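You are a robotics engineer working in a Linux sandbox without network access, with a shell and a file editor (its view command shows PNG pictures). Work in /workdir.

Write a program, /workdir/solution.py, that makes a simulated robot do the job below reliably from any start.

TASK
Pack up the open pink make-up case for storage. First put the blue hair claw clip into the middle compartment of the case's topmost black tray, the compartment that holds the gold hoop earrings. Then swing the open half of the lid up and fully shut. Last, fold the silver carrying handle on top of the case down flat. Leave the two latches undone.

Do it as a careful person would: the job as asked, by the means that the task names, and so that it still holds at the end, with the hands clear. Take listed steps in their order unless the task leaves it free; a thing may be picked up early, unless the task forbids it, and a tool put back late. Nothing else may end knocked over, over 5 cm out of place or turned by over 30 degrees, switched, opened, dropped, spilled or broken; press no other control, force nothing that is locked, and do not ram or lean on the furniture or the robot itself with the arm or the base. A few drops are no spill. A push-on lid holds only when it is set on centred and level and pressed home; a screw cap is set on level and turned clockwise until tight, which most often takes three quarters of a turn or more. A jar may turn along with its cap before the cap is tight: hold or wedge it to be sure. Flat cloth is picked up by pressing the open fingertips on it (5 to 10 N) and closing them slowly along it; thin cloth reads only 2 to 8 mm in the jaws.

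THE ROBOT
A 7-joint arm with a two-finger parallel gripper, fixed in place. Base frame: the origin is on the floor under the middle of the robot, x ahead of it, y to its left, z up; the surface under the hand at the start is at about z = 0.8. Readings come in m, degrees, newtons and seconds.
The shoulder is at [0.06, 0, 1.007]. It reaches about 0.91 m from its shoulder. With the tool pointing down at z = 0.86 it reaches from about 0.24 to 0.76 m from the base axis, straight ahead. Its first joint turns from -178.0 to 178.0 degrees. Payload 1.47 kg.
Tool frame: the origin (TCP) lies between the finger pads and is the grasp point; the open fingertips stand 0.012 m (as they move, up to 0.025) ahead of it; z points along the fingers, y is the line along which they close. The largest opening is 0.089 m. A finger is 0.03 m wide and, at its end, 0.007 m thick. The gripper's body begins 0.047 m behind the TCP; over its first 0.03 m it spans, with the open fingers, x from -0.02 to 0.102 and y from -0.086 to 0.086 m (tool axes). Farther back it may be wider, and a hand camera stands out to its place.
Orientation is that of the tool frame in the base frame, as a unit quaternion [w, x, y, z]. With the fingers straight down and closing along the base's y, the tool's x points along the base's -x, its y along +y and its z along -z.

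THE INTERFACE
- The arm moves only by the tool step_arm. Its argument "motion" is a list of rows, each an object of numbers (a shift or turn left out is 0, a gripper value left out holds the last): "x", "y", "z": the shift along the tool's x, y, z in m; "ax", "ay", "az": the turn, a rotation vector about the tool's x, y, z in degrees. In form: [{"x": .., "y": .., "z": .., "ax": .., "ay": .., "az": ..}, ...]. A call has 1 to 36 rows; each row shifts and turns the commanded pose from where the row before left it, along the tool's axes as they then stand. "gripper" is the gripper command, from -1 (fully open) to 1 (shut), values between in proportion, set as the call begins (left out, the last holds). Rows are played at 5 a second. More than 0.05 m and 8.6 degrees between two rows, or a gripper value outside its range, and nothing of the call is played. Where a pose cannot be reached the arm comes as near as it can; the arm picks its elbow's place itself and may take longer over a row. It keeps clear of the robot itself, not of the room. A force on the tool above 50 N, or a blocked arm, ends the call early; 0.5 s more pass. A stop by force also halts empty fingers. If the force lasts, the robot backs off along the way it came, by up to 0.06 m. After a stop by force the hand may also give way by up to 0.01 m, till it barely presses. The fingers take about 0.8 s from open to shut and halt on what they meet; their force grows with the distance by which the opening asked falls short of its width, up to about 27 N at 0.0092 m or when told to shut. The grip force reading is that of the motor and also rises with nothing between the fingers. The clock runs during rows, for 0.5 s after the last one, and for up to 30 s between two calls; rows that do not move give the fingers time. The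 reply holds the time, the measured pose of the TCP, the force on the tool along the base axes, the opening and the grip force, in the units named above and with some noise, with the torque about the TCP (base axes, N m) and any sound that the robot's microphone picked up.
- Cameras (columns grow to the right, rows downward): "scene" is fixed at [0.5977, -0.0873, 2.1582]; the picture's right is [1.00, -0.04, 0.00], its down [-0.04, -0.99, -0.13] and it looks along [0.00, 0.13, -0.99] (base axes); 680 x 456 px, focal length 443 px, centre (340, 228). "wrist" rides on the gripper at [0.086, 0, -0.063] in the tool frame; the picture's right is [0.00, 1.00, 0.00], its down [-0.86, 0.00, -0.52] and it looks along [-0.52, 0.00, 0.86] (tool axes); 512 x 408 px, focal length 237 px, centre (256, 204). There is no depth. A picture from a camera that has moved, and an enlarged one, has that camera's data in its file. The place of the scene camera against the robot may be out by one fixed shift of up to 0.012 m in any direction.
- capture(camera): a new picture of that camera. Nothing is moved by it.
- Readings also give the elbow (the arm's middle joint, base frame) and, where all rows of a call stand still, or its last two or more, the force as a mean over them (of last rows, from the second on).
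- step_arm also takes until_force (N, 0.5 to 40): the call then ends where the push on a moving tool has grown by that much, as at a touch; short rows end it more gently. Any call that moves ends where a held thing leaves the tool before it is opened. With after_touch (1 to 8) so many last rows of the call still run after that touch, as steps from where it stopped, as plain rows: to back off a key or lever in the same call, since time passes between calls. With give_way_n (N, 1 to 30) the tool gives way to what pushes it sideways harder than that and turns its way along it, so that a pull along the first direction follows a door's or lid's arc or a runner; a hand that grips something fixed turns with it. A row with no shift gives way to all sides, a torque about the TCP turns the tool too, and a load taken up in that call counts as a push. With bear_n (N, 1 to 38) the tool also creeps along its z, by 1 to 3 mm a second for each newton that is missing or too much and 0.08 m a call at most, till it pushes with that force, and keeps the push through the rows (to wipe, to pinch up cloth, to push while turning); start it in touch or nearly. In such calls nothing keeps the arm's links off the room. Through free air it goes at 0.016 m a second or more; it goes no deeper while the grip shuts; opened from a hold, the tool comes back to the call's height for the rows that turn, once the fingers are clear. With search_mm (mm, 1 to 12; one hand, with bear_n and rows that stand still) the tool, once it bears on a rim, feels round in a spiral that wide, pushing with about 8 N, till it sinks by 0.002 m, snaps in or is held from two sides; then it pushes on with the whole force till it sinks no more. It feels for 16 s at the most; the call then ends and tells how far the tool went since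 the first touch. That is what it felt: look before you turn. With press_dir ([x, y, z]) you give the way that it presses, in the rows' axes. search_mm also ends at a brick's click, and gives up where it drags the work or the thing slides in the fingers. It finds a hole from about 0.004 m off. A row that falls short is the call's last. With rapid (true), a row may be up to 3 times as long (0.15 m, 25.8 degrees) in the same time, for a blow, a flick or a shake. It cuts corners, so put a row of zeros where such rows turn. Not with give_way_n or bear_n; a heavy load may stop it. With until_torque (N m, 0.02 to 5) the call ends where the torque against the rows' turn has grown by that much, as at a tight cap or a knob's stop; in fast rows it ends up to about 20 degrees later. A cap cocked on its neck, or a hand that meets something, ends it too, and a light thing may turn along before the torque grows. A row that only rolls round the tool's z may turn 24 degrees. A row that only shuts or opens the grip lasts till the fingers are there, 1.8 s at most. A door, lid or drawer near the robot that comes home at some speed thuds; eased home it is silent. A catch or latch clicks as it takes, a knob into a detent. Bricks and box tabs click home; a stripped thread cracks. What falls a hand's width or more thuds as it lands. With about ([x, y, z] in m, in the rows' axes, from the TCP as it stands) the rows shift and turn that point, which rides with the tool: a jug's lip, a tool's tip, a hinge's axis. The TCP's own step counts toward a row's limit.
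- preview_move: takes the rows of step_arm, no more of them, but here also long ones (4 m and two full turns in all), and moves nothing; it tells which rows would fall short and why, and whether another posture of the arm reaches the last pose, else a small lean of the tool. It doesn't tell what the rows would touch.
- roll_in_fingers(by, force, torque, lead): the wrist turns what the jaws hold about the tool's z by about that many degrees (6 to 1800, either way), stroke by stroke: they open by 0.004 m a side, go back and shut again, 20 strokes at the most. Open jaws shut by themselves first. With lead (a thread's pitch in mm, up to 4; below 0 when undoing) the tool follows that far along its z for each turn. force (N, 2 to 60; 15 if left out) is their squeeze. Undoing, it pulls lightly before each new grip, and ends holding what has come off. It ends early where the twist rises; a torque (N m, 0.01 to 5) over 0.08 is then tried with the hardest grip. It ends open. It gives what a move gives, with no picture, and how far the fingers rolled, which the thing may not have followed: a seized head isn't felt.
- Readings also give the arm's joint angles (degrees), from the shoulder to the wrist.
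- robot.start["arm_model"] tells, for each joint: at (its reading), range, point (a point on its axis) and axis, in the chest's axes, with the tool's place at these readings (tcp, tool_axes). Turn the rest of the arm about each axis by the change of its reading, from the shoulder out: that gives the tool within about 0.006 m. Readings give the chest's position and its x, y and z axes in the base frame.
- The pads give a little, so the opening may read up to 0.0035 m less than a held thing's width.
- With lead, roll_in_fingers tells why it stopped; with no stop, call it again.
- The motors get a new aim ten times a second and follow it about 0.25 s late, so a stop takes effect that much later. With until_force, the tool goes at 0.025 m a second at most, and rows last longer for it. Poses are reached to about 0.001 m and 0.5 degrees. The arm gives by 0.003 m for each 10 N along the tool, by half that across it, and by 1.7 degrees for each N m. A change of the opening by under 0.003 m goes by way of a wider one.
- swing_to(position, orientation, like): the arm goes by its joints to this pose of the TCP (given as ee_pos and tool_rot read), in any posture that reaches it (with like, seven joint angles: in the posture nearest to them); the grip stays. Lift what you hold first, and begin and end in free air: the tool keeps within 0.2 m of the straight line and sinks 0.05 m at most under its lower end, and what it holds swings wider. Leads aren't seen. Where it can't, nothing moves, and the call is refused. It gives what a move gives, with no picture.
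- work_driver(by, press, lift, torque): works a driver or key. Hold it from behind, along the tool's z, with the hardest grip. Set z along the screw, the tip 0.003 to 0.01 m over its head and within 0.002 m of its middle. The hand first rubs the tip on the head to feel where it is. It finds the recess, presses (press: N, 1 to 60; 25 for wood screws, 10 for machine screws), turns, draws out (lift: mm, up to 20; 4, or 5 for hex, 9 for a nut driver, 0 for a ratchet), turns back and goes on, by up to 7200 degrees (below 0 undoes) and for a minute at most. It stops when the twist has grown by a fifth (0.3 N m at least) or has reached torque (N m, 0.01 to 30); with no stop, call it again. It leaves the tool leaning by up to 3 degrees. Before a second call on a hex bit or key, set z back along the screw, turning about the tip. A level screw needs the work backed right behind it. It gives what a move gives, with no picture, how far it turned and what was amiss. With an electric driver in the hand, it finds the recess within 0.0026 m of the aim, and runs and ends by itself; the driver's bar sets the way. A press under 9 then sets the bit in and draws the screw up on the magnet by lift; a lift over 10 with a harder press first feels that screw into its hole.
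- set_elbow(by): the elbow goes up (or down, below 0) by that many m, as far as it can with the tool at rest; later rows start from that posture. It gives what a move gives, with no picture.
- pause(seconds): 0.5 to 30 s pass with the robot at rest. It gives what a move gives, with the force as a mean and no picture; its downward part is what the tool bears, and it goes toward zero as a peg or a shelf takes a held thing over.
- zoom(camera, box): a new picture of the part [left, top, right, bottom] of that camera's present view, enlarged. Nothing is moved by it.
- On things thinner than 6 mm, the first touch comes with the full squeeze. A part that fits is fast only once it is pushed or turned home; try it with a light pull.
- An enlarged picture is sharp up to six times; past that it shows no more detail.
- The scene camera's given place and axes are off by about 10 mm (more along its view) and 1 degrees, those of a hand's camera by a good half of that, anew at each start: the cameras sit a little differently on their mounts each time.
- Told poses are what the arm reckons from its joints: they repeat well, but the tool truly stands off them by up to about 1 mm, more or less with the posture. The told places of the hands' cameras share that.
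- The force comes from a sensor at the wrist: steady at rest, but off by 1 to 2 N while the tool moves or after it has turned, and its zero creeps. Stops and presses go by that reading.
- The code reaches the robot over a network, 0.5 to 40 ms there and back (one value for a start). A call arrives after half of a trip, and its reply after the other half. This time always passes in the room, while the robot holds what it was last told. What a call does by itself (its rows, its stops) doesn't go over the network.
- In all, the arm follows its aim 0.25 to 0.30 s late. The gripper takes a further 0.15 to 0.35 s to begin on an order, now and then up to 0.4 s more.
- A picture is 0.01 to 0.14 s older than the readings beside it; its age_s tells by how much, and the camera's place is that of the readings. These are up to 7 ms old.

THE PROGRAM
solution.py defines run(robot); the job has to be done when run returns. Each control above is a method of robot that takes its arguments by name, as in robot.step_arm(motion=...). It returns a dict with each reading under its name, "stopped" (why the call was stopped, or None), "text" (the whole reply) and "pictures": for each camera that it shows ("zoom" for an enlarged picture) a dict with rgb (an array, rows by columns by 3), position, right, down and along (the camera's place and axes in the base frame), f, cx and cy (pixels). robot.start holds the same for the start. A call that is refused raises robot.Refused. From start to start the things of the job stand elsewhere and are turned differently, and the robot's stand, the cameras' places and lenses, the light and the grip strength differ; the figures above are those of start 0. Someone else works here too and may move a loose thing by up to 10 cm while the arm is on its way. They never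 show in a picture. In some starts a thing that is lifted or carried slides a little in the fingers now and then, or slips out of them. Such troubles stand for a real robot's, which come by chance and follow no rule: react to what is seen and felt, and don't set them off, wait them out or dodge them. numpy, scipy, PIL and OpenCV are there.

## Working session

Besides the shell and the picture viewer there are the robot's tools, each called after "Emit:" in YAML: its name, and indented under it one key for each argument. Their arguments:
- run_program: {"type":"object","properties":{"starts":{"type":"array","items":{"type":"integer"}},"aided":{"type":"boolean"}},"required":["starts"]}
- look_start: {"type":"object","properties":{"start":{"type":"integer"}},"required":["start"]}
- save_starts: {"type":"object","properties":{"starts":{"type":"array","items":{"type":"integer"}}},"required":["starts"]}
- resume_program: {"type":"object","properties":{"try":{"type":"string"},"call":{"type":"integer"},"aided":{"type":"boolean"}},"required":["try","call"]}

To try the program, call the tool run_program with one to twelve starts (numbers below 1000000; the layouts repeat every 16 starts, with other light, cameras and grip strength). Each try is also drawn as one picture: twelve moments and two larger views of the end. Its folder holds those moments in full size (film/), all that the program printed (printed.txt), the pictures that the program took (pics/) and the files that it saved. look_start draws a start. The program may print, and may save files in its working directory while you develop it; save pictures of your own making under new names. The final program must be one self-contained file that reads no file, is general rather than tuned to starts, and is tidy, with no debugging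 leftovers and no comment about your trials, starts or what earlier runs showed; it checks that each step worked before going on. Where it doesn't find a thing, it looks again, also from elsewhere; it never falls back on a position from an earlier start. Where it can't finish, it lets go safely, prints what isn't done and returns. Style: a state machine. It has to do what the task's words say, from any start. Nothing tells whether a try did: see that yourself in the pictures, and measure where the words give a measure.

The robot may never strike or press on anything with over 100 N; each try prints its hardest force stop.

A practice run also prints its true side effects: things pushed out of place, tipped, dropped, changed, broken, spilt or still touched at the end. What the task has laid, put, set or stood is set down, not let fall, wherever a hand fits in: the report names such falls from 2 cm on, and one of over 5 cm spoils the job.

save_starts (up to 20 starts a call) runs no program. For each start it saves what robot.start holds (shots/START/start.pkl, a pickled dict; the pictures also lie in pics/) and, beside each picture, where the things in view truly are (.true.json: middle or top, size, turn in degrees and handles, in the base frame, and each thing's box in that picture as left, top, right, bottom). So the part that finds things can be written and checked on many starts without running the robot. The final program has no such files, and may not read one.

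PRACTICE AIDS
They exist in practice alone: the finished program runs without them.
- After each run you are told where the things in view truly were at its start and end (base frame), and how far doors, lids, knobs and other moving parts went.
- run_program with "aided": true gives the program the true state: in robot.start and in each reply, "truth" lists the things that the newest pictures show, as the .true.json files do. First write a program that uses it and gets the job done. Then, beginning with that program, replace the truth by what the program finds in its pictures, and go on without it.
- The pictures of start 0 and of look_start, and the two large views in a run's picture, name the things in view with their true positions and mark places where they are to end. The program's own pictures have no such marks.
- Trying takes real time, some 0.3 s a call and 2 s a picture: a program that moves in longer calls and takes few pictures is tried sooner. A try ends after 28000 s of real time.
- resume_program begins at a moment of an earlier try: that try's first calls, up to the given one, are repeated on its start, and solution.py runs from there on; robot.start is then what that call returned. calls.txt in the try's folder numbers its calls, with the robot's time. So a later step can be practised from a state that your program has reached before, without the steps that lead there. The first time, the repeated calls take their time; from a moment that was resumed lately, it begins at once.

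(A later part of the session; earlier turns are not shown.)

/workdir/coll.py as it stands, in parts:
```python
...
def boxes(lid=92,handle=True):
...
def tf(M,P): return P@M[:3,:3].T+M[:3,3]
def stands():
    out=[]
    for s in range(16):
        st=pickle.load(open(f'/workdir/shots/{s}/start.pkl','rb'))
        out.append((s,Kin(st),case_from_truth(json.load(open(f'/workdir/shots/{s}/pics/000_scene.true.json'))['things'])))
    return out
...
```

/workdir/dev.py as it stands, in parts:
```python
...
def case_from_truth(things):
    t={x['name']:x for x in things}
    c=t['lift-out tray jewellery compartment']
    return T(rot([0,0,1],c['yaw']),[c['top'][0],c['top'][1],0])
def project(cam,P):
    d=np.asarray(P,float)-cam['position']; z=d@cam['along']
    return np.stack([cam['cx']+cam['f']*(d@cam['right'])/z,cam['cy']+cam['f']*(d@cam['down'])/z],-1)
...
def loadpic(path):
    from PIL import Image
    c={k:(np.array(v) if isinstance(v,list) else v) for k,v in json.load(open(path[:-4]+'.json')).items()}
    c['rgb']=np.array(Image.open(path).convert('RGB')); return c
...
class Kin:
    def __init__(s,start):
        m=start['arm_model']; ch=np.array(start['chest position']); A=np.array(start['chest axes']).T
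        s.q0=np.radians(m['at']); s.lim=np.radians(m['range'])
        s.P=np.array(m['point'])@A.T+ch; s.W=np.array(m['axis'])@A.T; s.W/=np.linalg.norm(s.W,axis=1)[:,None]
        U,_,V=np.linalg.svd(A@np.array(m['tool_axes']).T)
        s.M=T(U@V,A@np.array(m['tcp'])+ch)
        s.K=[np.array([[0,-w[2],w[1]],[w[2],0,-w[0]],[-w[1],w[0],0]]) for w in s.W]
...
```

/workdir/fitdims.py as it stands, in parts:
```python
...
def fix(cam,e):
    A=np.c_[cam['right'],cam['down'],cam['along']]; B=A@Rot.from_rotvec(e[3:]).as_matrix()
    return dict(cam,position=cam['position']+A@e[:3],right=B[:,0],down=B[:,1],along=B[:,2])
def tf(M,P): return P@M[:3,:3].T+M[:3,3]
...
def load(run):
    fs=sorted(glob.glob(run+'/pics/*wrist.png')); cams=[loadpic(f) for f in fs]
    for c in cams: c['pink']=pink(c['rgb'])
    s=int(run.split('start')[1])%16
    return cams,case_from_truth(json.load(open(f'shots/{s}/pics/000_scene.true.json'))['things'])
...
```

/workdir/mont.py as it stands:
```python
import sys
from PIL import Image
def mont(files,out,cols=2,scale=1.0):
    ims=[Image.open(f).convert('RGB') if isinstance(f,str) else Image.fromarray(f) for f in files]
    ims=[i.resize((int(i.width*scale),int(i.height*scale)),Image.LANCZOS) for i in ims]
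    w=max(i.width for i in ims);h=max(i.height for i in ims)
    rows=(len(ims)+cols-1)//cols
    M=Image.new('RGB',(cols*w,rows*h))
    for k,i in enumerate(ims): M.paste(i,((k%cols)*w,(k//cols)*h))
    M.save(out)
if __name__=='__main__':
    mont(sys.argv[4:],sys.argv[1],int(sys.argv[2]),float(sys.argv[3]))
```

View /tmp/m1.png

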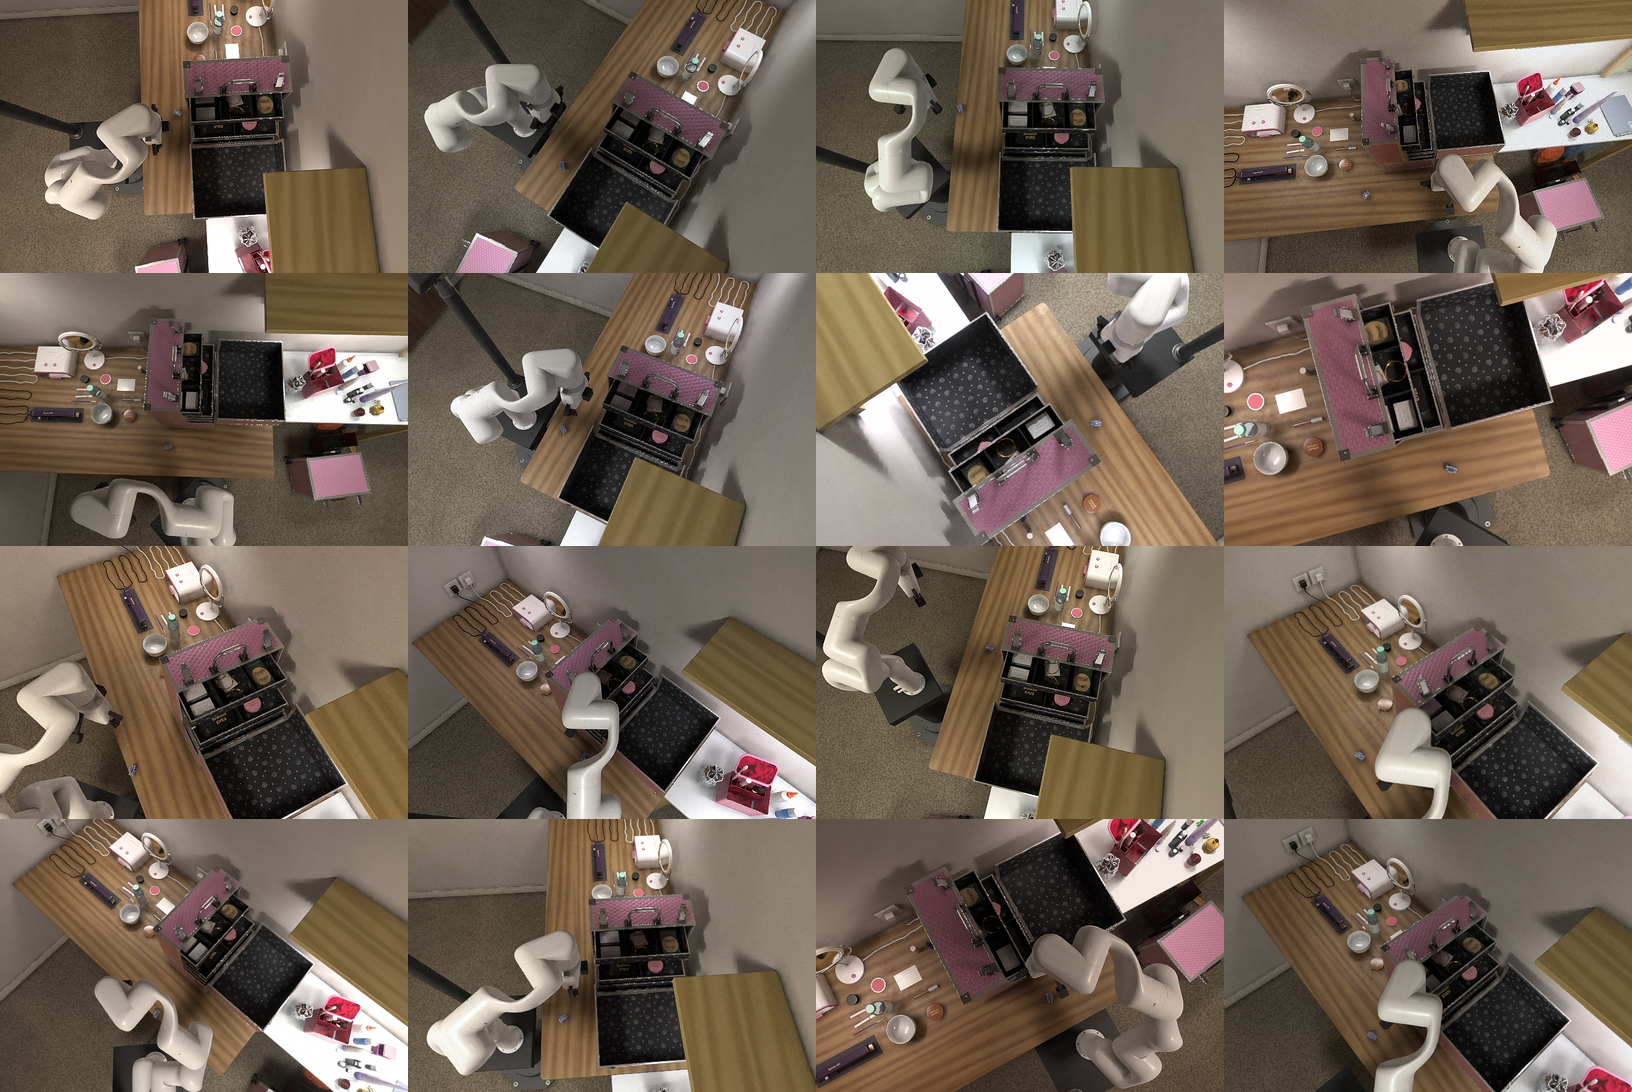

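View /tmp/m2.png

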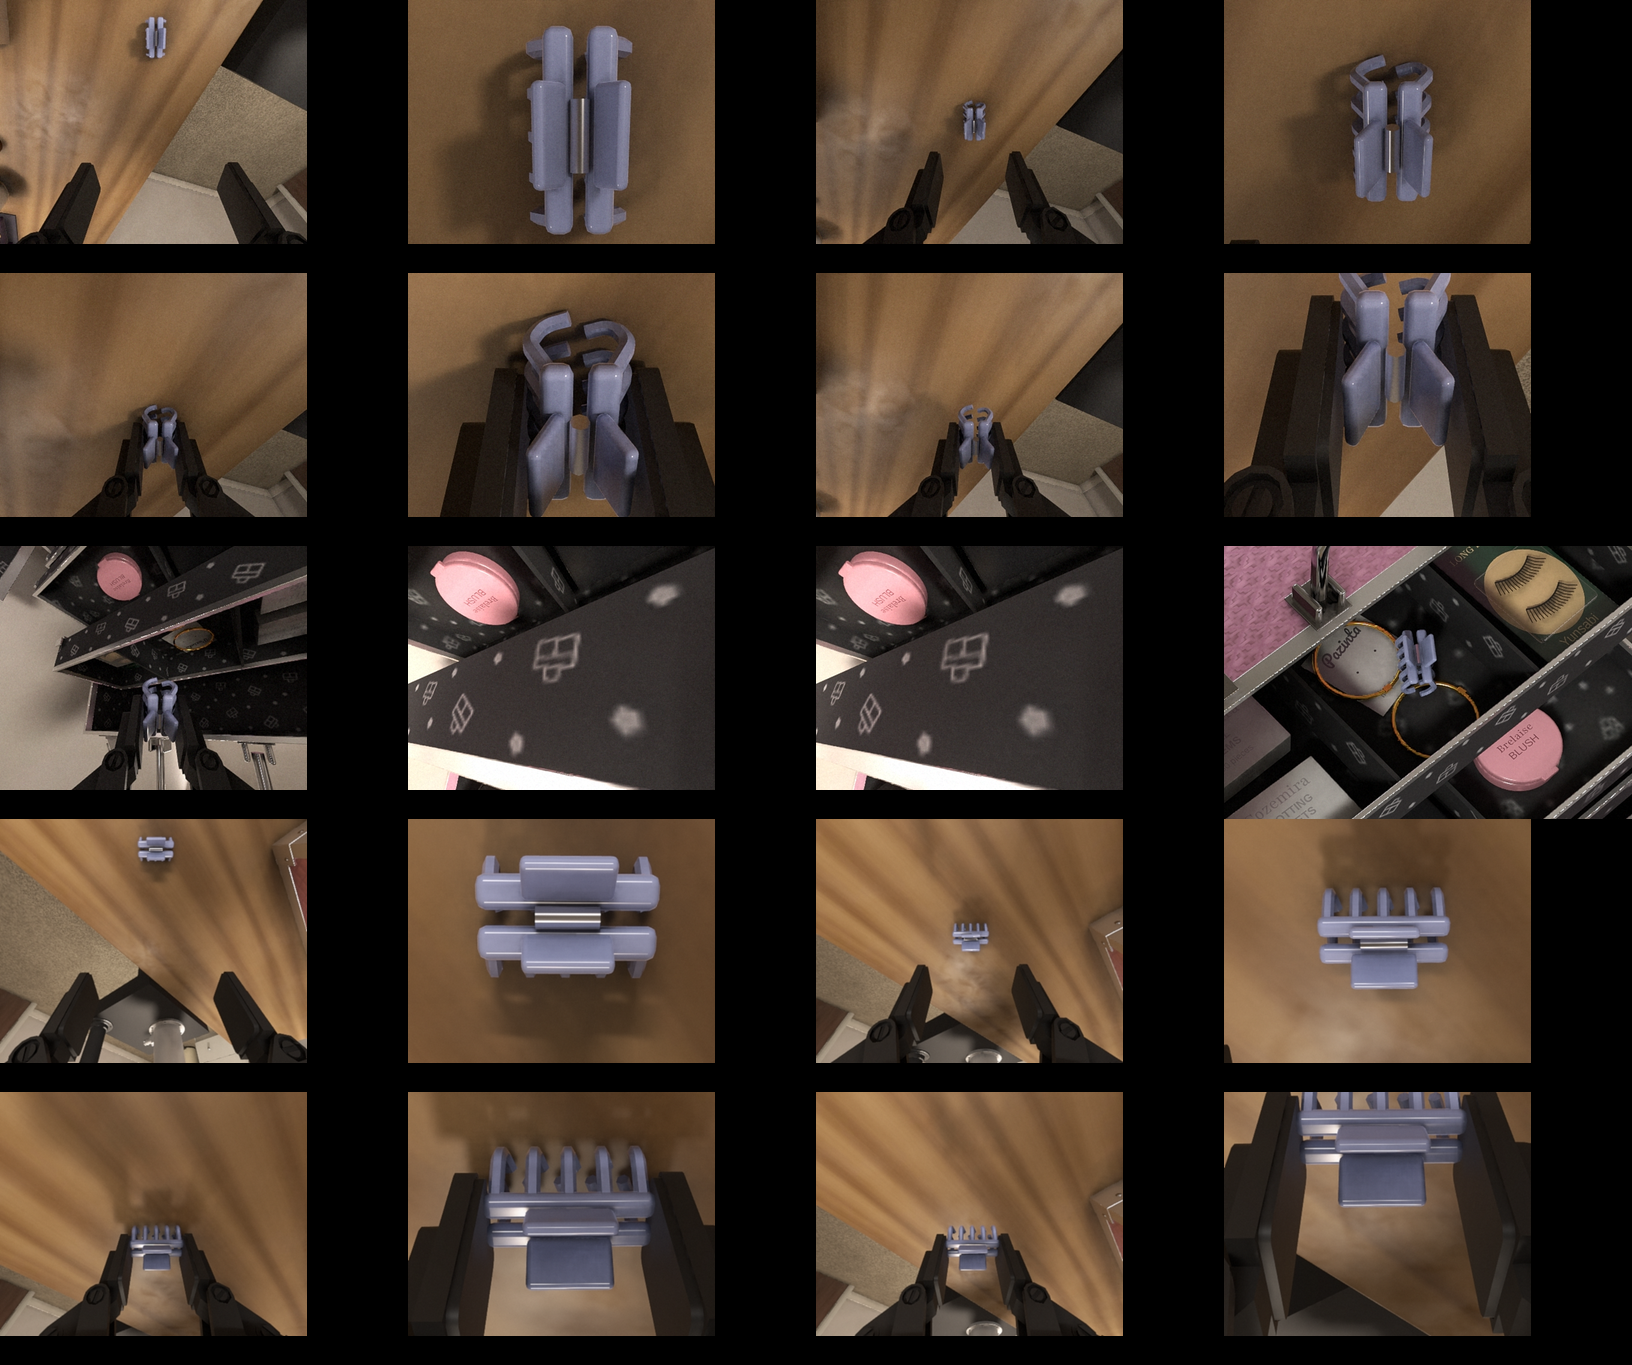

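```bash
cd /workdir && cat > /tmp/col.py <<'E'
import sys; sys.path.insert(0,'/workdir')
from coll import *; import cv2
def chroma(rgb):
    f=cv2.GaussianBlur(rgb.astype(np.float32),(0,0),0.8)+4
    return np.stack([np.log(f[...,2]/f[...,0]),np.log(f[...,2]/f[...,1]),f.mean(2)],-1)
def samp(cam,ch,P):
    uv=project(cam,P).astype(int); h,w=ch.shape[:2]; ok=(uv[:,0]>=0)&(uv[:,0]<w)&(uv[:,1]>=0)&(uv[:,1]<h)
    return ch[uv[ok,1],uv[ok,0]]
rng=np.random.default_rng(0)
for s,k,C in stands():
    th={x['name']:x for x in json.load(open(f'shots/{s}/pics/000_scene.true.json'))['things']}
    th.update({x['name']:x for x in json.load(open(f'shots/{s}/pics/000_wrist.true.json'))['things']})
    c=th.get('hair claw clip')
    line=f'{s:2d}'
    for cn in ('wrist','scene'):
        cam=loadpic(f'shots/{s}/pics/000_{cn}.png'); ch=chroma(cam['rgb'])
        lin=samp(cam,ch,tf(C,rng.uniform([-.17,-.42,1.0],[.17,-.16,1.0],(2000,3)))); lin=lin[(lin[:,2]<np.percentile(lin[:,2],70))] if len(lin) else np.zeros((1,3))
        desk=samp(cam,ch,tf(C,rng.uniform([-.45,-.3,.8],[-.22,.3,.8],(2000,3))))
        L=np.median(lin,0); D=np.percentile(desk,30,axis=0)
        dark=ch[(ch[...,2]<45)&(ch[...,2]>12)]; K=np.median(dark,0)
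        cl=np.zeros(3)
        if c:
            p=samp(cam,ch,np.array(c['centre'])+rng.uniform(-.03,.03,(3000,3))*[1,1,.2])
            if len(p): p=p[p[:,0]>np.percentile(p[:,0],93)]; cl=np.median(p,0)
        line+=f' | {cn} lin {L[0]:.2f} {L[1]:.2f} {L[2]:3.0f} dark {K[0]:.2f} {K[1]:.2f} desk-lin {D[0]-L[0]:.2f} {D[1]-L[1]:.2f} clip-lin {cl[0]-L[0]:.2f} {cl[1]-L[1]:.2f} {cl[2]:3.0f}'
    print(line)
E
python3 /tmp/col.py; python3 mont.py /tmp/m1.png 4 0.7 $(for i in $(seq 0 15); do echo shots/$i/pics/000_wrist.png; done)
```

```text
 0 | wrist lin 0.01 0.02  35 dark -0.11 -0.04 desk-lin -0.58 -0.35 clip-lin 0.24 0.20 122 | scene lin -0.14 -0.05  29 dark -0.20 -0.08 desk-lin -0.56 -0.35 clip-lin 0.18 0.14 102
 1 | wrist lin 0.03 0.02  27 dark -0.13 -0.05 desk-lin -0.62 -0.37 clip-lin 0.22 0.19  83 | scene lin -0.00 0.00  31 dark -0.08 -0.04 desk-lin -0.61 -0.38 clip-lin 0.20 0.18  72
 2 | wrist lin -0.44 -0.03  74 dark -0.24 -0.12 desk-lin -0.23 -0.37 clip-lin 0.61 0.19 135 | scene lin -0.01 -0.02  31 dark -0.07 -0.05 desk-lin -0.63 -0.39 clip-lin 0.21 0.17  99
 3 | wrist lin -0.09 -0.03  49 dark -0.26 -0.12 desk-lin -0.60 -0.36 clip-lin 0.21 0.17 178 | scene lin -0.07 -0.02  29 dark -0.20 -0.10 desk-lin -0.61 -0.37 clip-lin 0.15 0.14 106
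 4 | wrist lin 0.00 0.00   0 dark 0.09 -0.00 desk-lin -0.41 -0.29 clip-lin 0.46 0.28  79 | scene lin -0.08 -0.04  25 dark -0.20 -0.10 desk-lin -0.59 -0.36 clip-lin 0.25 0.21  67
 5 | wrist lin -0.07 0.01  44 dark -0.20 -0.04 desk-lin -0.57 -0.36 clip-lin 0.22 0.16 139 | scene lin -0.02 0.02  31 dark -0.07 -0.01 desk-lin -0.55 -0.34 clip-lin 0.21 0.17  89
 6 | wrist lin 0.03 0.03  41 dark -0.10 -0.04 desk-lin -0.60 -0.36 clip-lin 0.17 0.14 113 | scene lin 0.05 0.05  58 dark -0.01 0.02 desk-lin -0.59 -0.36 clip-lin -0.05 0.03 104
 7 | wrist lin 0.00 0.00   0 dark -0.50 -0.20 desk-lin -0.90 -0.46 clip-lin 0.00 0.14 107 | scene lin -0.11 -0.02  41 dark -0.21 -0.06 desk-lin -0.58 -0.35 clip-lin 0.22 0.19 107
 8 | wrist lin -0.54 -0.14 114 dark -0.38 -0.17 desk-lin -0.25 -0.30 clip-lin 0.60 0.27 130 | scene lin -0.11 -0.04  35 dark -0.15 -0.06 desk-lin -0.61 -0.37 clip-lin 0.21 0.18 103
 9 | wrist lin -0.07 0.01  40 dark -0.16 -0.03 desk-lin -0.55 -0.35 clip-lin 0.24 0.18  81 | scene lin -0.00 0.03  28 dark -0.05 0.01 desk-lin -0.59 -0.37 clip-lin 0.15 0.14  45
10 | wrist lin 0.00 0.00   0 dark -0.32 -0.17 desk-lin -0.75 -0.43 clip-lin 0.09 0.13  84 | scene lin -0.13 -0.08  30 dark -0.17 -0.10 desk-lin -0.57 -0.36 clip-lin 0.19 0.17  78
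11 | wrist lin -0.05 -0.01  58 dark -0.20 -0.08 desk-lin -0.60 -0.37 clip-lin 0.22 0.17 175 | scene lin -0.04 -0.01  35 dark -0.08 -0.03 desk-lin -0.60 -0.37 clip-lin 0.22 0.17 116
12 | wrist lin -0.04 -0.01  56 dark -0.18 -0.10 desk-lin -0.58 -0.35 clip-lin 0.28 0.22 110 | scene lin -0.06 -0.01  34 dark -0.14 -0.05 desk-lin -0.58 -0.35 clip-lin 0.23 0.20  89
13 | wrist lin -0.05 -0.02  48 dark -0.19 -0.09 desk-lin -0.60 -0.36 clip-lin 0.23 0.19 130 | scene lin -0.08 -0.03  33 dark -0.14 -0.06 desk-lin -0.57 -0.35 clip-lin 0.24 0.18  98
14 | wrist lin -0.04 0.01  40 dark -0.14 -0.04 desk-lin -0.56 -0.35 clip-lin 0.24 0.19 100 | scene lin -0.14 -0.04  28 dark -0.22 -0.08 desk-lin -0.60 -0.37 clip-lin 0.21 0.19  55
15 | wrist lin -0.11 -0.03  46 dark -0.23 -0.09 desk-lin -0.57 -0.36 clip-lin 0.26 0.19 152 | scene lin -0.02 0.00  29 dark -0.07 -0.02 desk-lin -0.60 -0.37 clip-lin 0.22 0.18  93
```

View /tmp/m1.png

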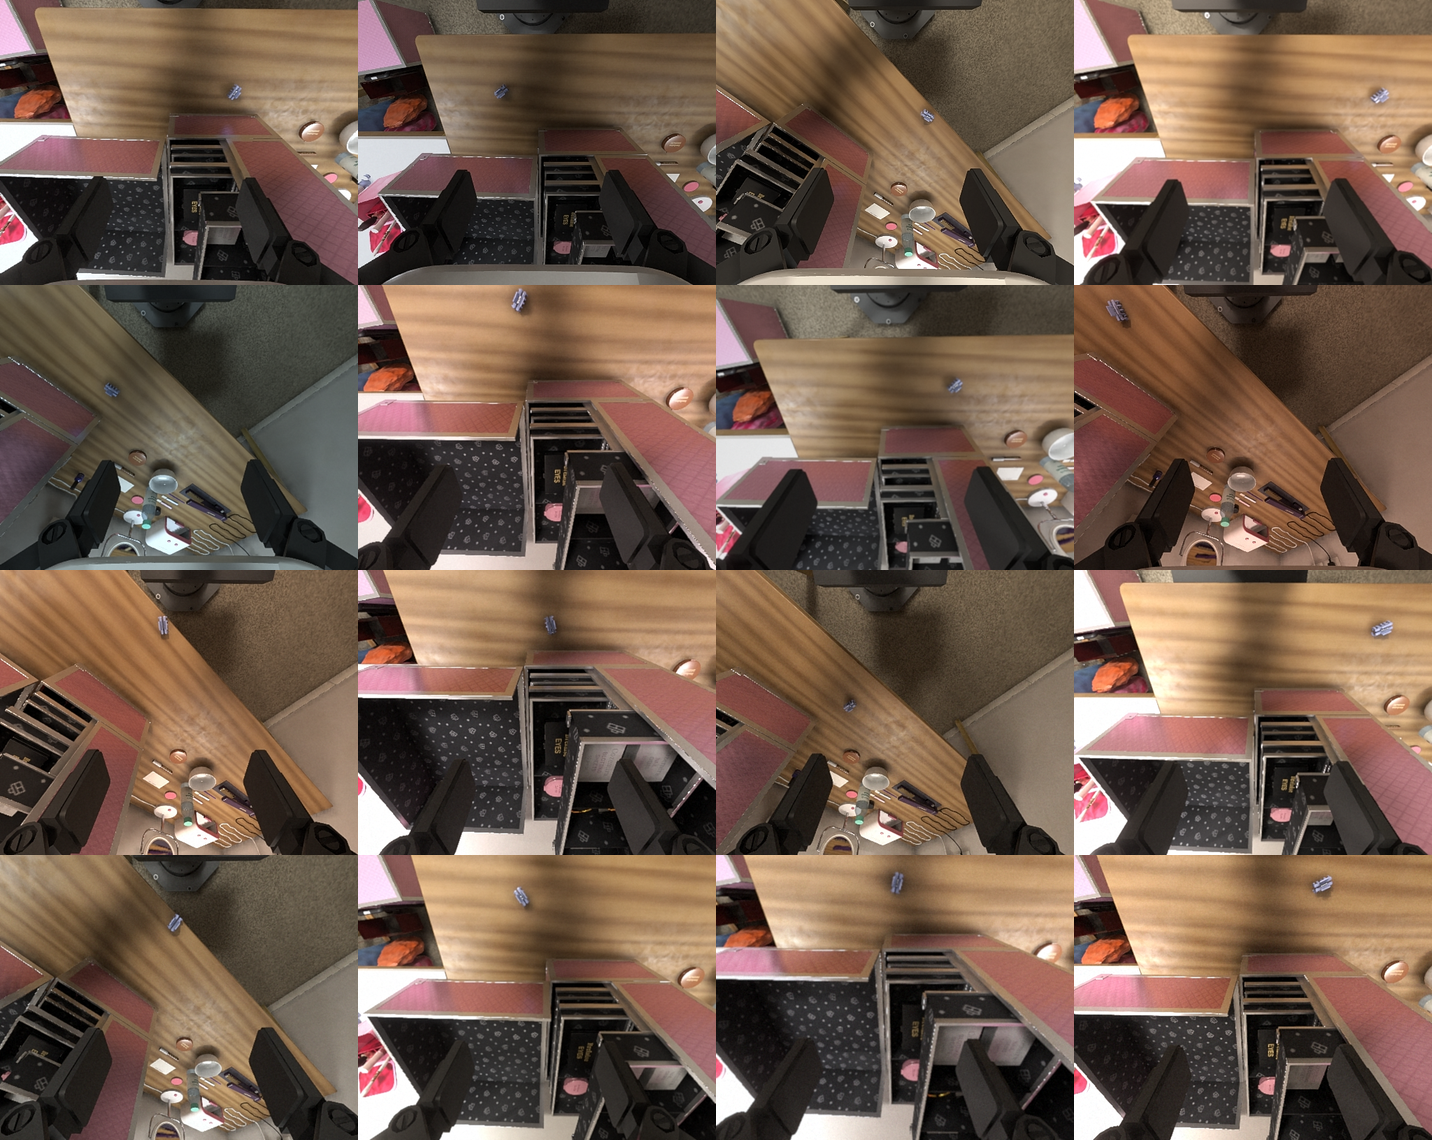

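```bash
cd /workdir && cp solution.py old_test.py && python3 - <<'E'
import pickle
st=pickle.load(open('/workdir/shots/0/start.pkl','rb'))
print(st.keys()); print(st['arm_model']); print({k:(v if k!='rgb' else v.shape) for k,v in st['pictures']['wrist'].items()})
E
cat > solution.py <<'E'
"""Packs up the make-up case: clip into the top tray, lid shut, handle folded flat.

Places are given in the case's frame. Its origin is on the desk under the middle of the
case; x runs along the hinges away from the robot, y towards the half of the lid that
carries the handle, z up. Lengths are in metres, angles in degrees.
"""
from collections import Counter, namedtuple
from functools import lru_cache
from itertools import product

import cv2
import numpy as np
from scipy.ndimage import gaussian_filter1d, map_coordinates
from scipy.optimize import least_squares
from scipy.spatial.transform import Rotation

X, Y, Z = np.eye(3)

# The case.
DESK_HEIGHT = 0.8
HALF_LENGTH, HALF_WIDTH = 0.19, 0.137
HINGE = np.array([0, -0.139, 0.158])
LID_OPEN = 92.0
TRAY_FLOOR = 0.321
PIVOT = np.array([0, 0.021, 0.468])
HANDLE_RADIUS, SLEEVE_RADIUS, HANDLE_FLAT = 0.072, 0.008, 88.0

# Obstacles, as opposite corners of boxes.
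FIXED_BOXES = [
    ((-0.48, -0.42, -0.1), (0.25, 1.2, 0)),            # desk
    ((-0.24, 0.27, 0), (0.2, 1.0, 0.1)),               # toiletries beside the case
    ((-0.19, -0.137, 0), (0.19, 0.137, 0.158)),        # base
    ((-0.185, -0.125, 0.15), (0.185, 0.125, 0.27)),    # lower trays
    ((-0.178, -0.072, 0.27), (0.178, 0.072, 0.321)),   # top tray: floor,
    ((-0.178, -0.075, 0.32), (-0.054, 0.072, 0.37)),   # near compartment,
    ((0.054, -0.075, 0.32), (0.178, 0.072, 0.37)),     # far compartment,
    ((-0.178, -0.075, 0.32), (0.178, -0.067, 0.37)),   # front wall
    ((-0.19, 0, 0.15), (-0.175, 0.137, 0.46)),         # shut half of the lid: ends,
    ((0.175, 0, 0.15), (0.19, 0.137, 0.46)),
    ((-0.19, 0.067, 0.15), (0.19, 0.137, 0.46)),       # side,
    ((-0.19, 0, 0.445), (0.19, 0.137, 0.46)),          # top
    ((-0.158, 0.008, 0.46), (-0.122, 0.065, 0.522)),   # latches
    ((0.122, 0.008, 0.46), (0.158, 0.065, 0.522)),
]
HANDLE_BOX = ((-0.066, 0.01, 0.46), (0.066, 0.032, 0.55))
LID_BOX = ((-0.19, -0.137, 0.158), (0.19, 0, 0.46))

# Where the clip can lie, from the highest down: x range, y range, height.
Surface = namedtuple("Surface", "x y height")
COMPARTMENT = Surface((-0.054, 0.054), (-0.067, 0.067), TRAY_FLOOR)
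DESK = Surface((-0.5, -0.1), (-0.42, 0.5), 0.0)
SURFACES = [COMPARTMENT, DESK]

# Corners of the clip as it stands on its teeth: spine, teeth, tips of the teeth, wings.
CLIP = np.array([(a * x, b * y, z) for a in (-1, 1) for b in (-1, 1) for x, y, z in (
    (0.0205, 0.0085, 0.0155), (0.0205, 0.0085, 0.022), (0.018, 0.013, 0.006),
    (0.018, 0.002, 0), (0.0102, 0.0106, 0.032))])
CLIP_RESTS = ((X, 0), (X, 95), (X, 180), (Y, 90))
WOOD_TINT = np.array([-0.59, -0.36])  # log(blue/red), log(blue/green) of the desk in white light

# The robot.
FULL_OPENING = 0.0888
MOST_ROWS = 36
ELBOW_FOLD_LIMIT = 172


class Setback(Exception):
    """A step has not gone as planned."""


# ---------------------------------------------------------------------------- geometry

def turn(axis, degrees):
    return Rotation.from_rotvec(np.radians(degrees) * np.asarray(axis, float)).as_matrix()


def pose(rotation=np.eye(3), position=(0, 0, 0)):
    frame = np.eye(4)
    frame[:3, :3], frame[:3, 3] = rotation, position
    return frame


def place(frame, points):
    return np.asarray(points) @ frame[:3, :3].T + frame[:3, 3]


def shifted(frame, shift):
    return pose(position=shift) @ frame


def lid_frame(angle):
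    rotation = turn(X, angle)
    return pose(rotation, HINGE - rotation @ HINGE)


def aim(heading, tilt, yaw):
    """Fingers down with the camera towards yaw, then tilted to point towards heading."""
    return turn(turn(Z, heading) @ -Y, tilt) @ turn(Z, yaw) @ turn(X, 180)


def stance(x, y, z, heading, tilt, yaw):
    return pose(aim(heading, tilt, yaw), (x, y, z))


def attitude(rotation):
    """The inverse of aim, with heading and tilt joined into one level vector."""
    fingers = rotation[:, 2]
    heading = np.arctan2(fingers[1], fingers[0])
    tilt = np.degrees(np.arccos(np.clip(-fingers[2], -1, 1)))
    camera = aim(np.degrees(heading), tilt, 0).T @ rotation[:, 0]
    yaw = -np.degrees(np.arctan2(camera[1], camera[0]))
    return np.array([tilt * np.cos(heading), tilt * np.sin(heading), yaw])


def line(start, end, step=0.04, winding=0):
    """Poses on the straight way from start to end, one row apart."""
    first = attitude(start[:3, :3])
    change = attitude(end[:3, :3]) - first
    change[2] = (change[2] + 180) % 360 - 180 + 360 * winding
    shift = end[:3, 3] - start[:3, 3]
    sweep = np.hypot(*change[:2]) + abs(change[2])
    count = int(np.ceil(max(1, np.linalg.norm(shift) / step, sweep / min(7, 300 * step))))
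    poses = []
    for share in np.arange(1, count + 1) / count:
        a, b, yaw = first + share * change
        rotation = aim(np.degrees(np.arctan2(b, a)), np.hypot(a, b), yaw)
        poses.append(pose(rotation, start[:3, 3] + share * shift))
    return poses


def polyline(corners, step=0.04):
    return [p for a, b in zip(corners, corners[1:]) for p in line(a, b, step)]


def difference(start, end):
    """Shift and rotation vector from start to end, in the axes of start."""
    local = np.linalg.inv(start) @ end
    return local[:3, 3], Rotation.from_matrix(local[:3, :3]).as_rotvec(degrees=True)


def distance(start, end):
    """How far two poses are apart; ten degrees count as two centimetres."""
    shift, rotation = difference(start, end)
    return np.linalg.norm(shift) + 0.002 * np.linalg.norm(rotation)


def rows_along(poses):
    return [dict(zip(("x", "y", "z", "ax", "ay", "az"), np.concatenate(difference(a, b)).tolist()))
            for a, b in zip(poses, poses[1:])]


# ---------------------------------------------------------------------------- the robot's shape

def box_points(*ranges):
    axes = [np.linspace(a, b, int(np.ceil((b - a) / 0.01)) + 1) for a, b in ranges]
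    points = np.stack(np.meshgrid(*axes, indexing="ij"), -1)
    outside = np.ones(points.shape[:3], bool)
    outside[1:-1, 1:-1, 1:-1] = False
    return points[outside]


def fingertip(opening):
    """How far the fingertips stand ahead of the TCP."""
    return np.sqrt(0.055 ** 2 - (opening / 2 - 0.009) ** 2) - 0.0299


@lru_cache(maxsize=None)
def hand_points(opening):
    """Points on the fingers, the gripper's body and the camera, in the tool frame."""
    half, tip = opening / 2, fingertip(opening)
    knuckle = [(half + 0.018, tip - 0.043), (half + 0.032, tip - 0.055),
               (min(half + 0.05, 0.086), tip - 0.072), (0.045, -0.095)]
    finger = np.vstack([
        box_points((-0.015, 0.015), (half, half + 0.007), (tip - 0.04, tip)),
        box_points((-0.008, 0.008), (half, half + 0.012), (tip - 0.045, tip - 0.008)),
        box_points((-0.014, 0.014), (half, half + 0.018), (tip - 0.06, tip - 0.04)),
        [(x, y, z) for x in (-0.008, 0.008) for a, b in zip(knuckle, knuckle[1:])
         for y, z in np.linspace(a, b, 4)]])
    parts = [finger, finger * (1, -1, 1),
             box_points((0.072, 0.106), (-0.014, 0.014), (-0.11, -0.055)),
             box_points((-0.059, -0.033), (-0.018, 0.018), (-0.125, -0.087)),
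             np.linspace((0.03, 0, -0.137), (0.08, 0, -0.107), 6)]
    angles = np.radians(np.arange(0, 360, 15))
    ring = np.c_[np.cos(angles), np.sin(angles)]
    for depth in np.linspace(0.047, 0.18, 12):
        a, b, power = (np.interp(depth, (0.047, 0.06, 0.1, 0.15), values) for values in (
            (0.019, 0.022, 0.029, 0.0375), (0.047, 0.051, 0.05, 0.044), (5, 5, 4, 2.5)))
        outline = ring * (a, b) / np.linalg.norm(ring, power, axis=1)[:, None]
        parts.append(np.c_[outline, np.full(len(ring), -depth)])
    return np.vstack(parts)


def gap(points, boxes, radii=0):
    """The least distance from points, or from balls round them, to the boxes."""
    least = np.inf
    for low, high in boxes:
        beyond = np.maximum(np.subtract(low, points), points - high)
        outside = np.linalg.norm(np.maximum(beyond, 0), axis=-1)
        least = min(least, (outside + np.minimum(beyond.max(-1), 0) - radii).min())
    return least


class Arm:
    """Foresees how the joints follow a path of the tool, in the base frame."""

    BALL_RADII = np.array([0.045, 0.045, 0.048, 0.048, 0.04, 0.04, 0.055, 0.055, 0.075])

    def __init__(self, start):
        model = start["arm_model"]
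        chest = pose(np.transpose(start["chest axes"]), start["chest position"])
        self.zero = np.radians(model["at"])
        self.low, self.high = np.radians(np.transpose(model["range"]) + [[3], [-3]])
        self.high[3] = min(self.high[3], np.radians(ELBOW_FOLD_LIMIT))
        self.points = place(chest, model["point"])
        self.axes = np.array(model["axis"]) @ chest[:3, :3].T
        self.axes /= np.linalg.norm(self.axes, axis=1)[:, None]
        tool_axes = Rotation.from_matrix(np.transpose(model["tool_axes"])).as_matrix()
        self.tool = chest @ pose(tool_axes, model["tcp"])

    def forward(self, joints):
        """The tool's pose, and a point on each joint's axis with its direction."""
        turns = Rotation.from_rotvec(self.axes * (joints - self.zero)[:, None]).as_matrix()
        frame, points, axes = np.eye(4), [], []
        for rotation, point, axis in zip(turns, self.points, self.axes):
            frame = frame @ pose(rotation, point - rotation @ point)
            points.append(place(frame, point))
            axes.append(frame[:3, :3] @ axis)
        return frame @ self.tool, np.array(points), np.array(axes)

    def follow(self, joints, path):
        """The joint angles at each pose of the path, or None if one is out of reach."""
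        postures = []
        for goal in path:
            for _ in range(12):
                tool, points, axes = self.forward(joints)
                twist = Rotation.from_matrix(goal[:3, :3] @ tool[:3, :3].T).as_rotvec()
                error = np.r_[goal[:3, 3] - tool[:3, 3], 0.3 * twist]
                if np.linalg.norm(error) < 5e-4:
                    break
                slopes = np.r_[np.cross(axes, tool[:3, 3] - points).T, 0.3 * axes.T]
                step = slopes.T @ np.linalg.solve(slopes @ slopes.T + 2e-4 * np.eye(6), error)
                joints = np.clip(joints + np.clip(step, -0.3, 0.3), self.low, self.high)
            else:
                return None
            postures.append(joints)
        return postures

    def balls(self, joints):
        """Centres of the balls that stand for the wrist, the forearm and the elbow."""
        tool, points, axes = self.forward(joints)
        flange = tool[:3, 3] - np.outer((0.2, 0.25), tool[:3, 2])
        wrist = points[5] - np.outer((0, 0.05), axes[5])
        link = points[5] - 0.065 * axes[5] - np.outer((0.06, 0.12), axes[4])
        forearm = points[5] - np.outer((0.18, 0.26), axes[4])
        return np.vstack([flange, wrist, link, forearm, points[3]])


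# ---------------------------------------------------------------------------- pictures

class View:
    """A picture with its camera."""

    def __init__(self, picture):
        self.told = pose(np.c_[picture["right"], picture["down"], picture["along"]],
                         picture["position"])
        self.focal = picture["f"]
        self.centre = np.array([picture["cx"], picture["cy"]])
        self.rgb = cv2.GaussianBlur(np.asarray(picture["rgb"], np.float32), (0, 0), 0.8)
        self.size = np.array(self.rgb.shape[1::-1])
        red, green, blue = cv2.split(self.rgb)
        self.pink = (red + blue - 2 * green) / (self.rgb.mean(2) + 20)
        self.tint = np.log((blue[..., None] + 4) / (self.rgb[..., :2] + 4))

    def project(self, local):
        """Pixels of points given in the camera's axes, and whether they are in the picture."""
        pixels = self.centre + self.focal * local[..., :2] / np.maximum(local[..., 2:], 1e-3)
        return pixels, (local[..., 2] > 0.04) & ((pixels >= 0) & (pixels < self.size)).all(-1)

    def rays(self, pixels):
        return np.c_[(pixels - self.centre) / self.focal, np.ones(len(pixels))]


def sample(image, pixels):
    columns, rows = np.moveaxis(pixels - 0.5, -1, 0)
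    return map_coordinates(image, [rows, columns], order=1, cval=np.nan)


def panels(lid_angle):
    """Corners of the pink panels on the top and the near end, anticlockwise from outside."""
    end, top = -0.1893, 0.457
    half = np.array([
        [(-0.1764, 0.013, top), (0.1764, 0.013, top), (0.1764, 0.124, top), (-0.1764, 0.124, top)],
        [(end, 0.013, 0.1715), (end, 0.013, 0.445), (end, 0.1235, 0.445), (end, 0.1235, 0.1715)]])
    base = [[(end, -0.12, 0.0165), (end, -0.12, 0.14), (end, 0.12, 0.14), (end, 0.12, 0.0165)]]
    return np.concatenate([half, base, place(lid_frame(lid_angle), half[:, ::-1] * (1, -1, 1))])


def panel_edges(lid_angle, count=14):
    """Points on the panels' edges, with the outward direction and the panel's normal."""
    corners = panels(lid_angle)
    sides = np.roll(corners, -1, 1) - corners
    points = corners[:, :, None] + sides[:, :, None] * np.linspace(0.1, 0.9, count)[:, None]
    sides /= np.linalg.norm(sides, axis=-1, keepdims=True)
    normals = np.cross(sides, np.roll(sides, -1, 1))
    outward = np.cross(sides, normals)
    return [points.reshape(-1, 3)] + [np.repeat(v.reshape(-1, 3), count, 0)
                                      for v in (outward, normals)]


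def search_case(views):
    """The x, y and yaw at which the open case best explains the pink in the views."""
    edges, outward, normals = panel_edges(LID_OPEN, 4)
    points = np.vstack([edges - 0.03 * outward, edges + 0.014 * outward])
    normals = np.vstack([normals, normals])
    signs = np.repeat((1, -1), len(edges))
    maps = [cv2.GaussianBlur(np.clip((v.pink - np.median(v.pink)) / 0.3, 0, 1), (0, 0), 2)
            for v in views]

    def best_of(xs, ys, yaws):
        origins = np.array(list(product(xs, ys, [DESK_HEIGHT])))
        scores = np.zeros((len(yaws), len(origins)))
        for score, yaw in zip(scores, yaws):
            spots = origins[:, None] + points @ turn(Z, yaw).T
            for view, pink in zip(views, maps):
                local = place(np.linalg.inv(view.told), spots)
                pixels, seen = view.project(local)
                facing = normals @ turn(Z, yaw).T @ view.told[:3, :3]
                seen &= (local * facing).sum(-1) < -0.2 * np.linalg.norm(local, axis=-1)
                columns, rows = np.moveaxis(np.where(seen[..., None], pixels, 0).astype(int), -1, 0)
                score += (seen * signs * (pink[rows, columns] - 0.3)).sum(1)
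        turned, moved = np.unravel_index(scores.argmax(), scores.shape)
        return *origins[moved, :2], yaws[turned]

    x, y, yaw = best_of(np.arange(0.35, 0.95, 0.025), np.arange(-0.6, 0.6, 0.025),
                        np.arange(-90, 91, 6))
    near = np.linspace(-1, 1, 11)
    return best_of(x + 0.04 * near, y + 0.04 * near, yaw + 8 * near)


class Scene:
    """What is known of the case and of how the wrist camera sits on its mount."""

    # How far each value may be off: x, y, z, yaw, lid angle, mount shift, mount turn.
    FIRST_SPREAD = np.array([0.05, 0.05, 0.01, 5, 1] + [0.003] * 3 + [0.4] * 3)
    LATER_SPREAD = np.array([0.01, 0.01, 1e-5, 0.5, 10] + [1e-5] * 3 + [1e-3] * 3)

    def __init__(self, values):
        self.values = np.array(values, float)
        self.case = pose(turn(Z, values[3]), values[:3])
        self.lid_angle = values[4]
        self.mount = pose(turn(values[8:], 1), values[5:8])

    def with_lid(self, angle):
        return Scene(np.r_[self.values[:4], angle, self.values[5:]])

    def camera(self, view):
        return np.linalg.inv(self.case) @ view.told @ self.mount

    def project(self, view, points):
        return view.project(place(np.linalg.inv(self.camera(view)), points))

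    def on_level(self, view, pixels, height):
        """Where the rays through the pixels meet the level plane at that height."""
        camera = self.camera(view)
        rays = view.rays(np.atleast_2d(pixels)) @ camera[:3, :3].T
        return camera[:3, 3] + rays * (height - camera[2, 3]) / np.minimum(rays[:, 2:], -1e-6)

    def find_edges(self, view, reach):
        """Looks across each expected edge for the place where the pink ends."""
        points, outward, normals = panel_edges(self.lid_angle)
        pixels, seen = self.project(view, points)
        sight = self.camera(view)[:3, 3] - points
        seen &= (sight * normals).sum(1) > 0.25 * np.linalg.norm(sight, axis=1)
        along = self.project(view, points + 0.001 * np.cross(normals, outward))[0] - pixels
        across = along[:, ::-1] * (-1, 1) / (np.linalg.norm(along, axis=1)[:, None] + 1e-9)
        offsets = np.arange(-reach - 3, reach + 3.1, 0.25)
        profiles = sample(view.pink, pixels[:, None] + offsets[:, None] * across[:, None])
        fall = np.nan_to_num(-4 * gaussian_filter1d(profiles, 4, order=1)[:, 12:-12])
        best = fall.argmax(1)
        seen &= (fall.max(1) > 0.035) & (best > 0) & (best < fall.shape[1] - 1)
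        found = pixels + offsets[12:-12][best, None] * across
        return np.flatnonzero(seen), found[seen], across[seen]

    def fitted(self, views, spread, reaches=(24, 12, 6, 4)):
        """The scene that best fits the panels' edges, and the count of hits on each panel."""
        scene = self

        def misses(values):
            trial = Scene(values)
            points = panel_edges(trial.lid_angle)[0]
            return np.concatenate([((trial.project(view, points[index])[0] - found) * across).sum(1)
                                   for view, (index, found, across) in zip(views, edges)])

        for reach in reaches:
            edges = [scene.find_edges(view, reach) for view in views]
            scene = Scene(least_squares(
                lambda v: np.r_[np.arctan(misses(v) * 4 / reach), (v - self.values) / spread],
                scene.values, x_scale=spread, max_nfev=15).x)
        hits = np.concatenate([edge[0] for edge in edges])[np.abs(misses(scene.values)) < 1.2]
        each = len(panel_edges(0)[0]) // len(panels(0))
        return scene, np.bincount(hits // each, minlength=len(panels(0)))


def white_balance(scene, view):
    """The tint that something grey has in this camera, judged by the desk."""
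    spots = np.array(list(product(np.linspace(-0.45, -0.24, 20), np.linspace(-0.3, 0.3, 40), [0])))
    pixels, seen = scene.project(view, spots)
    if seen.sum() < 200:
        raise Setback("too little of the desk is in view")
    columns, rows = pixels[seen].astype(int).T
    return np.percentile(view.tint[rows, columns], 30, axis=0) - WOOD_TINT


def blue_patches(view, grey, join):
    """The pixels of each blue patch, largest first; bits up to join pixels apart are one."""
    tint = cv2.GaussianBlur(view.tint, (0, 0), 0.5 + join / 8) - grey
    blue = (tint.min(-1) > 0.07) & (view.rgb[..., 2] > 25)
    merged = cv2.morphologyEx(blue.astype(np.uint8), cv2.MORPH_CLOSE, np.ones((join, join)))
    _, labels, stats, _ = cv2.connectedComponentsWithStats(merged)
    areas = stats[1:, cv2.CC_STAT_AREA]
    return [np.argwhere(labels == 1 + i)[:, ::-1] + 0.5 for i in np.argsort(-areas)[:20]
            if areas[i] > 20]


Clip = namedtuple("Clip", "corners yaw upright surface misfit")


def fit_clip(scene, view, pixels, surface):
    """The way of lying on the surface in which the clip best matches a patch's outline."""
    level = surface.height + 0.016
    angles = np.radians(np.arange(0, 360, 15))
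    directions = np.c_[np.cos(angles), np.sin(angles)]
    extent = (scene.on_level(view, pixels, level)[:, :2] @ directions.T).max(0)
    eye = scene.camera(view)[:3, 3]
    fits = []
    for (axis, tip), yaw in product(CLIP_RESTS, range(0, 360, 3)):
        corners = CLIP @ (turn(Z, yaw) @ turn(axis, tip)).T
        corners[:, 2] += surface.height - corners[:, 2].min()
        for _ in range(3):
            shadow = eye + (corners - eye) * (level - eye[2]) / (corners[:, 2:] - eye[2])
            miss = extent - (shadow[:, :2] @ directions.T).max(0)
            corners[:, :2] += 2 * miss @ directions / len(directions)
        fits.append(Clip(corners, yaw, tip == 0, surface, np.sqrt(np.mean((miss - miss.mean() / 2) ** 2))))
    return min(fits, key=lambda fit: fit.misfit)


def middle(points):
    return (points.min(0) + points.max(0)) / 2


def handle_angle(scene, view):
    """The handle's angle, from where its dark sleeve hides the pink top; None if not seen."""
    def pink_behind(angle):
        sleeve = PIVOT + HANDLE_RADIUS * turn(X, -angle) @ Z
        points = sleeve + np.outer(np.linspace(-0.022, 0.022, 9), X)
        return np.nanmean(sample(view.pink, scene.project(view, points)[0]))

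    angles = np.arange(30, 120)
    pink = np.array([pink_behind(angle) for angle in angles])
    return angles, pink
E
```

```text
dict_keys(['stopped', 'text', 'time', 'ee_pos', 'tool_rot', 'force', 'torque', 'gripper_width', 'grasp_force', 'joint angles', 'elbow', 'chest position', 'chest axes', 'pictures', 'arm_model'])
{'at': [103.7, -36.95, -52.94, 82.68, -32.68, 117.45, -139.46], 'range': [[-175.0, 175.0], [-116.0, 118.0], [-175.0, 175.0], [-3.0, 181.0], [-175.0, 175.0], [-95.0, 178.0], [-175.0, 175.0]], 'point': [[0.06, 0.0, 0.0], [0.06, 0.0, 0.0], [0.1017, -0.1711, 0.2342], [0.1364, -0.1366, 0.2532], [0.3717, 0.0097, 0.469], [0.3717, 0.0097, 0.469], [0.4294, 0.0592, 0.372]], 'axis': [[0.0, 0.0, 1.0], [-0.9715, -0.2369, 0.0], [0.1424, -0.584, 0.7992], [-0.7366, 0.4768, 0.4797], [0.6739, 0.5772, 0.4612], [-0.6507, 0.7593, 0.0007], [-0.0003, 0.0006, -1.0]], 'slides': [False, False, False, False, False, False, False], 'tcp': [0.4293, 0.0593, 0.2222], 'tool_axes': [[-1.0, -0.001, 0.0003], [-0.001, 1.0, 0.0006], [-0.0003, 0.0006, -1.0]]}
{'position': array([0.3428, 0.0597, 1.2927]), 'right': array([-0.0022,  1.    ,  0.0013]), 'down': array([0.8563, 0.0011, 0.5165]), 'along': array([ 0.5165,  0.0023, -0.8563]), 'f': 237.0, 'cx': 256.0, 'cy': 204.0, 'age_s': 0.041, 'rgb': (408, 512, 3)}
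```

```bash
cd /workdir && cat > tperc.py <<'E'
import sys,time,pickle,json,glob; sys.path.insert(0,'/workdir')
import numpy as np, solution as S, dev
np.set_printoptions(precision=3,suppress=True,linewidth=170)
for s in range(16):
    st=pickle.load(open(f'shots/{s}/start.pkl','rb'))
    th=json.load(open(f'shots/{s}/pics/000_scene.true.json'))['things']+json.load(open(f'shots/{s}/pics/000_wrist.true.json'))['things']
    C=dev.case_from_truth(th); true=np.array([C[0,3],C[1,3],np.degrees(np.arctan2(C[1,0],C[0,0]))])
    V=[S.View(st['pictures'][c]) for c in ('wrist','scene')]
    t=time.time(); x,y,yaw=S.search_case(V); t1=time.time()-t
    sc=S.Scene([x,y,.8,yaw,92,0,0,0,0,0,0]); t=time.time(); sc,h=sc.fitted(V[:1],S.Scene.FIRST_SPREAD); t2=time.time()-t
    g=S.white_balance(sc,V[0])
    c=[x for x in th if x['name']=='hair claw clip'][0]; P=np.array(c['centre'])+0.006*np.array([-np.sin(np.radians(c['yaw'])),np.cos(np.radians(c['yaw'])),0])
    P=S.place(np.linalg.inv(sc.case),P); out=[]
    for px in S.blue_patches(V[0],g,3):
        q=sc.on_level(V[0],px.mean(0),0.016)[0]; d=S.place(np.linalg.inv(sc.camera(V[0])),q)
        if -.5<q[0]<-.1 and -.42<q[1]<.5: out.append((round(np.linalg.norm(q[:2]-P[:2]),3).item(),round(len(px)*(d[2]/V[0].focal)**2*1e4,1).item()))
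    print(s,'coarse',np.array([x,y,yaw])-true,'fit',sc.values[[0,1,3]]-true,h,'grey',g,out,round(t1,1),round(t2,1))
E
python3 tperc.py
```

```text
0 coarse [-0.005 -0.003  0.   ] fit [ 0.002 -0.003 -0.273] [ 0 30 56  0 55] grey [0.029 0.027] [(0.002, 7.7)] 1.4 0.1
1 coarse [-0.006  0.005 -1.6  ] fit [-0.001  0.002  0.039] [ 0 26 56  0 51] grey [0.007 0.018] [(0.003, 6.7)] 1.3 0.1
2 coarse [-0.006  0.012 -0.2  ] fit [-0.002  0.003  0.139] [ 0 24 56  0 17] grey [-0.076 -0.034] [(0.003, 6.9)] 1.3 0.1
3 coarse [0.011 0.013 1.6  ] fit [-0.005  0.003  0.041] [ 0 26 56  0 52] grey [-0.097 -0.034] [(0.006, 9.9)] 1.3 0.1
4 coarse [0.008 0.017 0.2  ] fit [0.007 0.005 0.528] [ 0 26 45  0  0] grey [0.184 0.067] [(0.007, 8.4)] 1.3 0.1
5 coarse [-0.005  0.005  0.   ] fit [-0.007 -0.003  0.063] [ 0 35 52  0 45] grey [-0.047  0.022] [(0.008, 8.0)] 1.3 0.1
6 coarse [-0.005 -0.003  1.6  ] fit [-0.011  0.004  0.742] [ 0 26 56  0 49] grey [0.027 0.024] [(0.012, 7.3)] 1.3 0.1
7 coarse [-0.017  0.001 -4.2  ] fit [0.001 0.008 0.569] [ 0 28 47  0  0] grey [-0.302 -0.096] [(0.005, 13.3)] 1.3 0.1
8 coarse [-0.003 -0.011 -1.8  ] fit [-0.005 -0.003 -0.351] [ 0 36 56  0  9] grey [-0.196 -0.073] [(0.003, 7.6)] 1.4 0.1
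9 coarse [ 0.003 -0.003  1.6  ] fit [ 0.002  0.002 -0.042] [ 0 21  3  0 28] grey [-0.032  0.012] [(0.001, 6.5)] 1.3 0.1
10 coarse [-0.003  0.009 -1.4  ] fit [0.004 0.006 0.276] [ 0 28 48  0  0] grey [-0.158 -0.072] [(0.006, 7.2)] 1.3 0.1
11 coarse [ 0.003 -0.003  0.   ] fit [ 0.002 -0.001 -0.264] [ 0 31 56  0 55] grey [-0.053 -0.018] [(0.002, 10.5)] 1.5 0.1
12 coarse [ 0.002  0.012 -0.2  ] fit [-0.008  0.004  0.386] [ 0 27 56  0 17] grey [-0.016 -0.002] [(0.011, 8.2)] 1.3 0.1
13 coarse [ 0.011 -0.003 -1.6  ] fit [ 0.01  -0.003 -0.453] [ 0 31 55  0 51] grey [-0.053 -0.02 ] [(0.007, 7.5)] 1.2 0.1
14 coarse [ 0.003 -0.003  0.   ] fit [-0.    -0.003  0.13 ] [ 0 16  0  0 24] grey [0.005 0.028] [(0.003, 7.9)] 1.4 0.1
15 coarse [-0.005  0.005  0.   ] fit [-0.     0.005  0.129] [ 0 36 56  0 43] grey [-0.086 -0.026] [(0.004, 9.3)] 1.3 0.1
```

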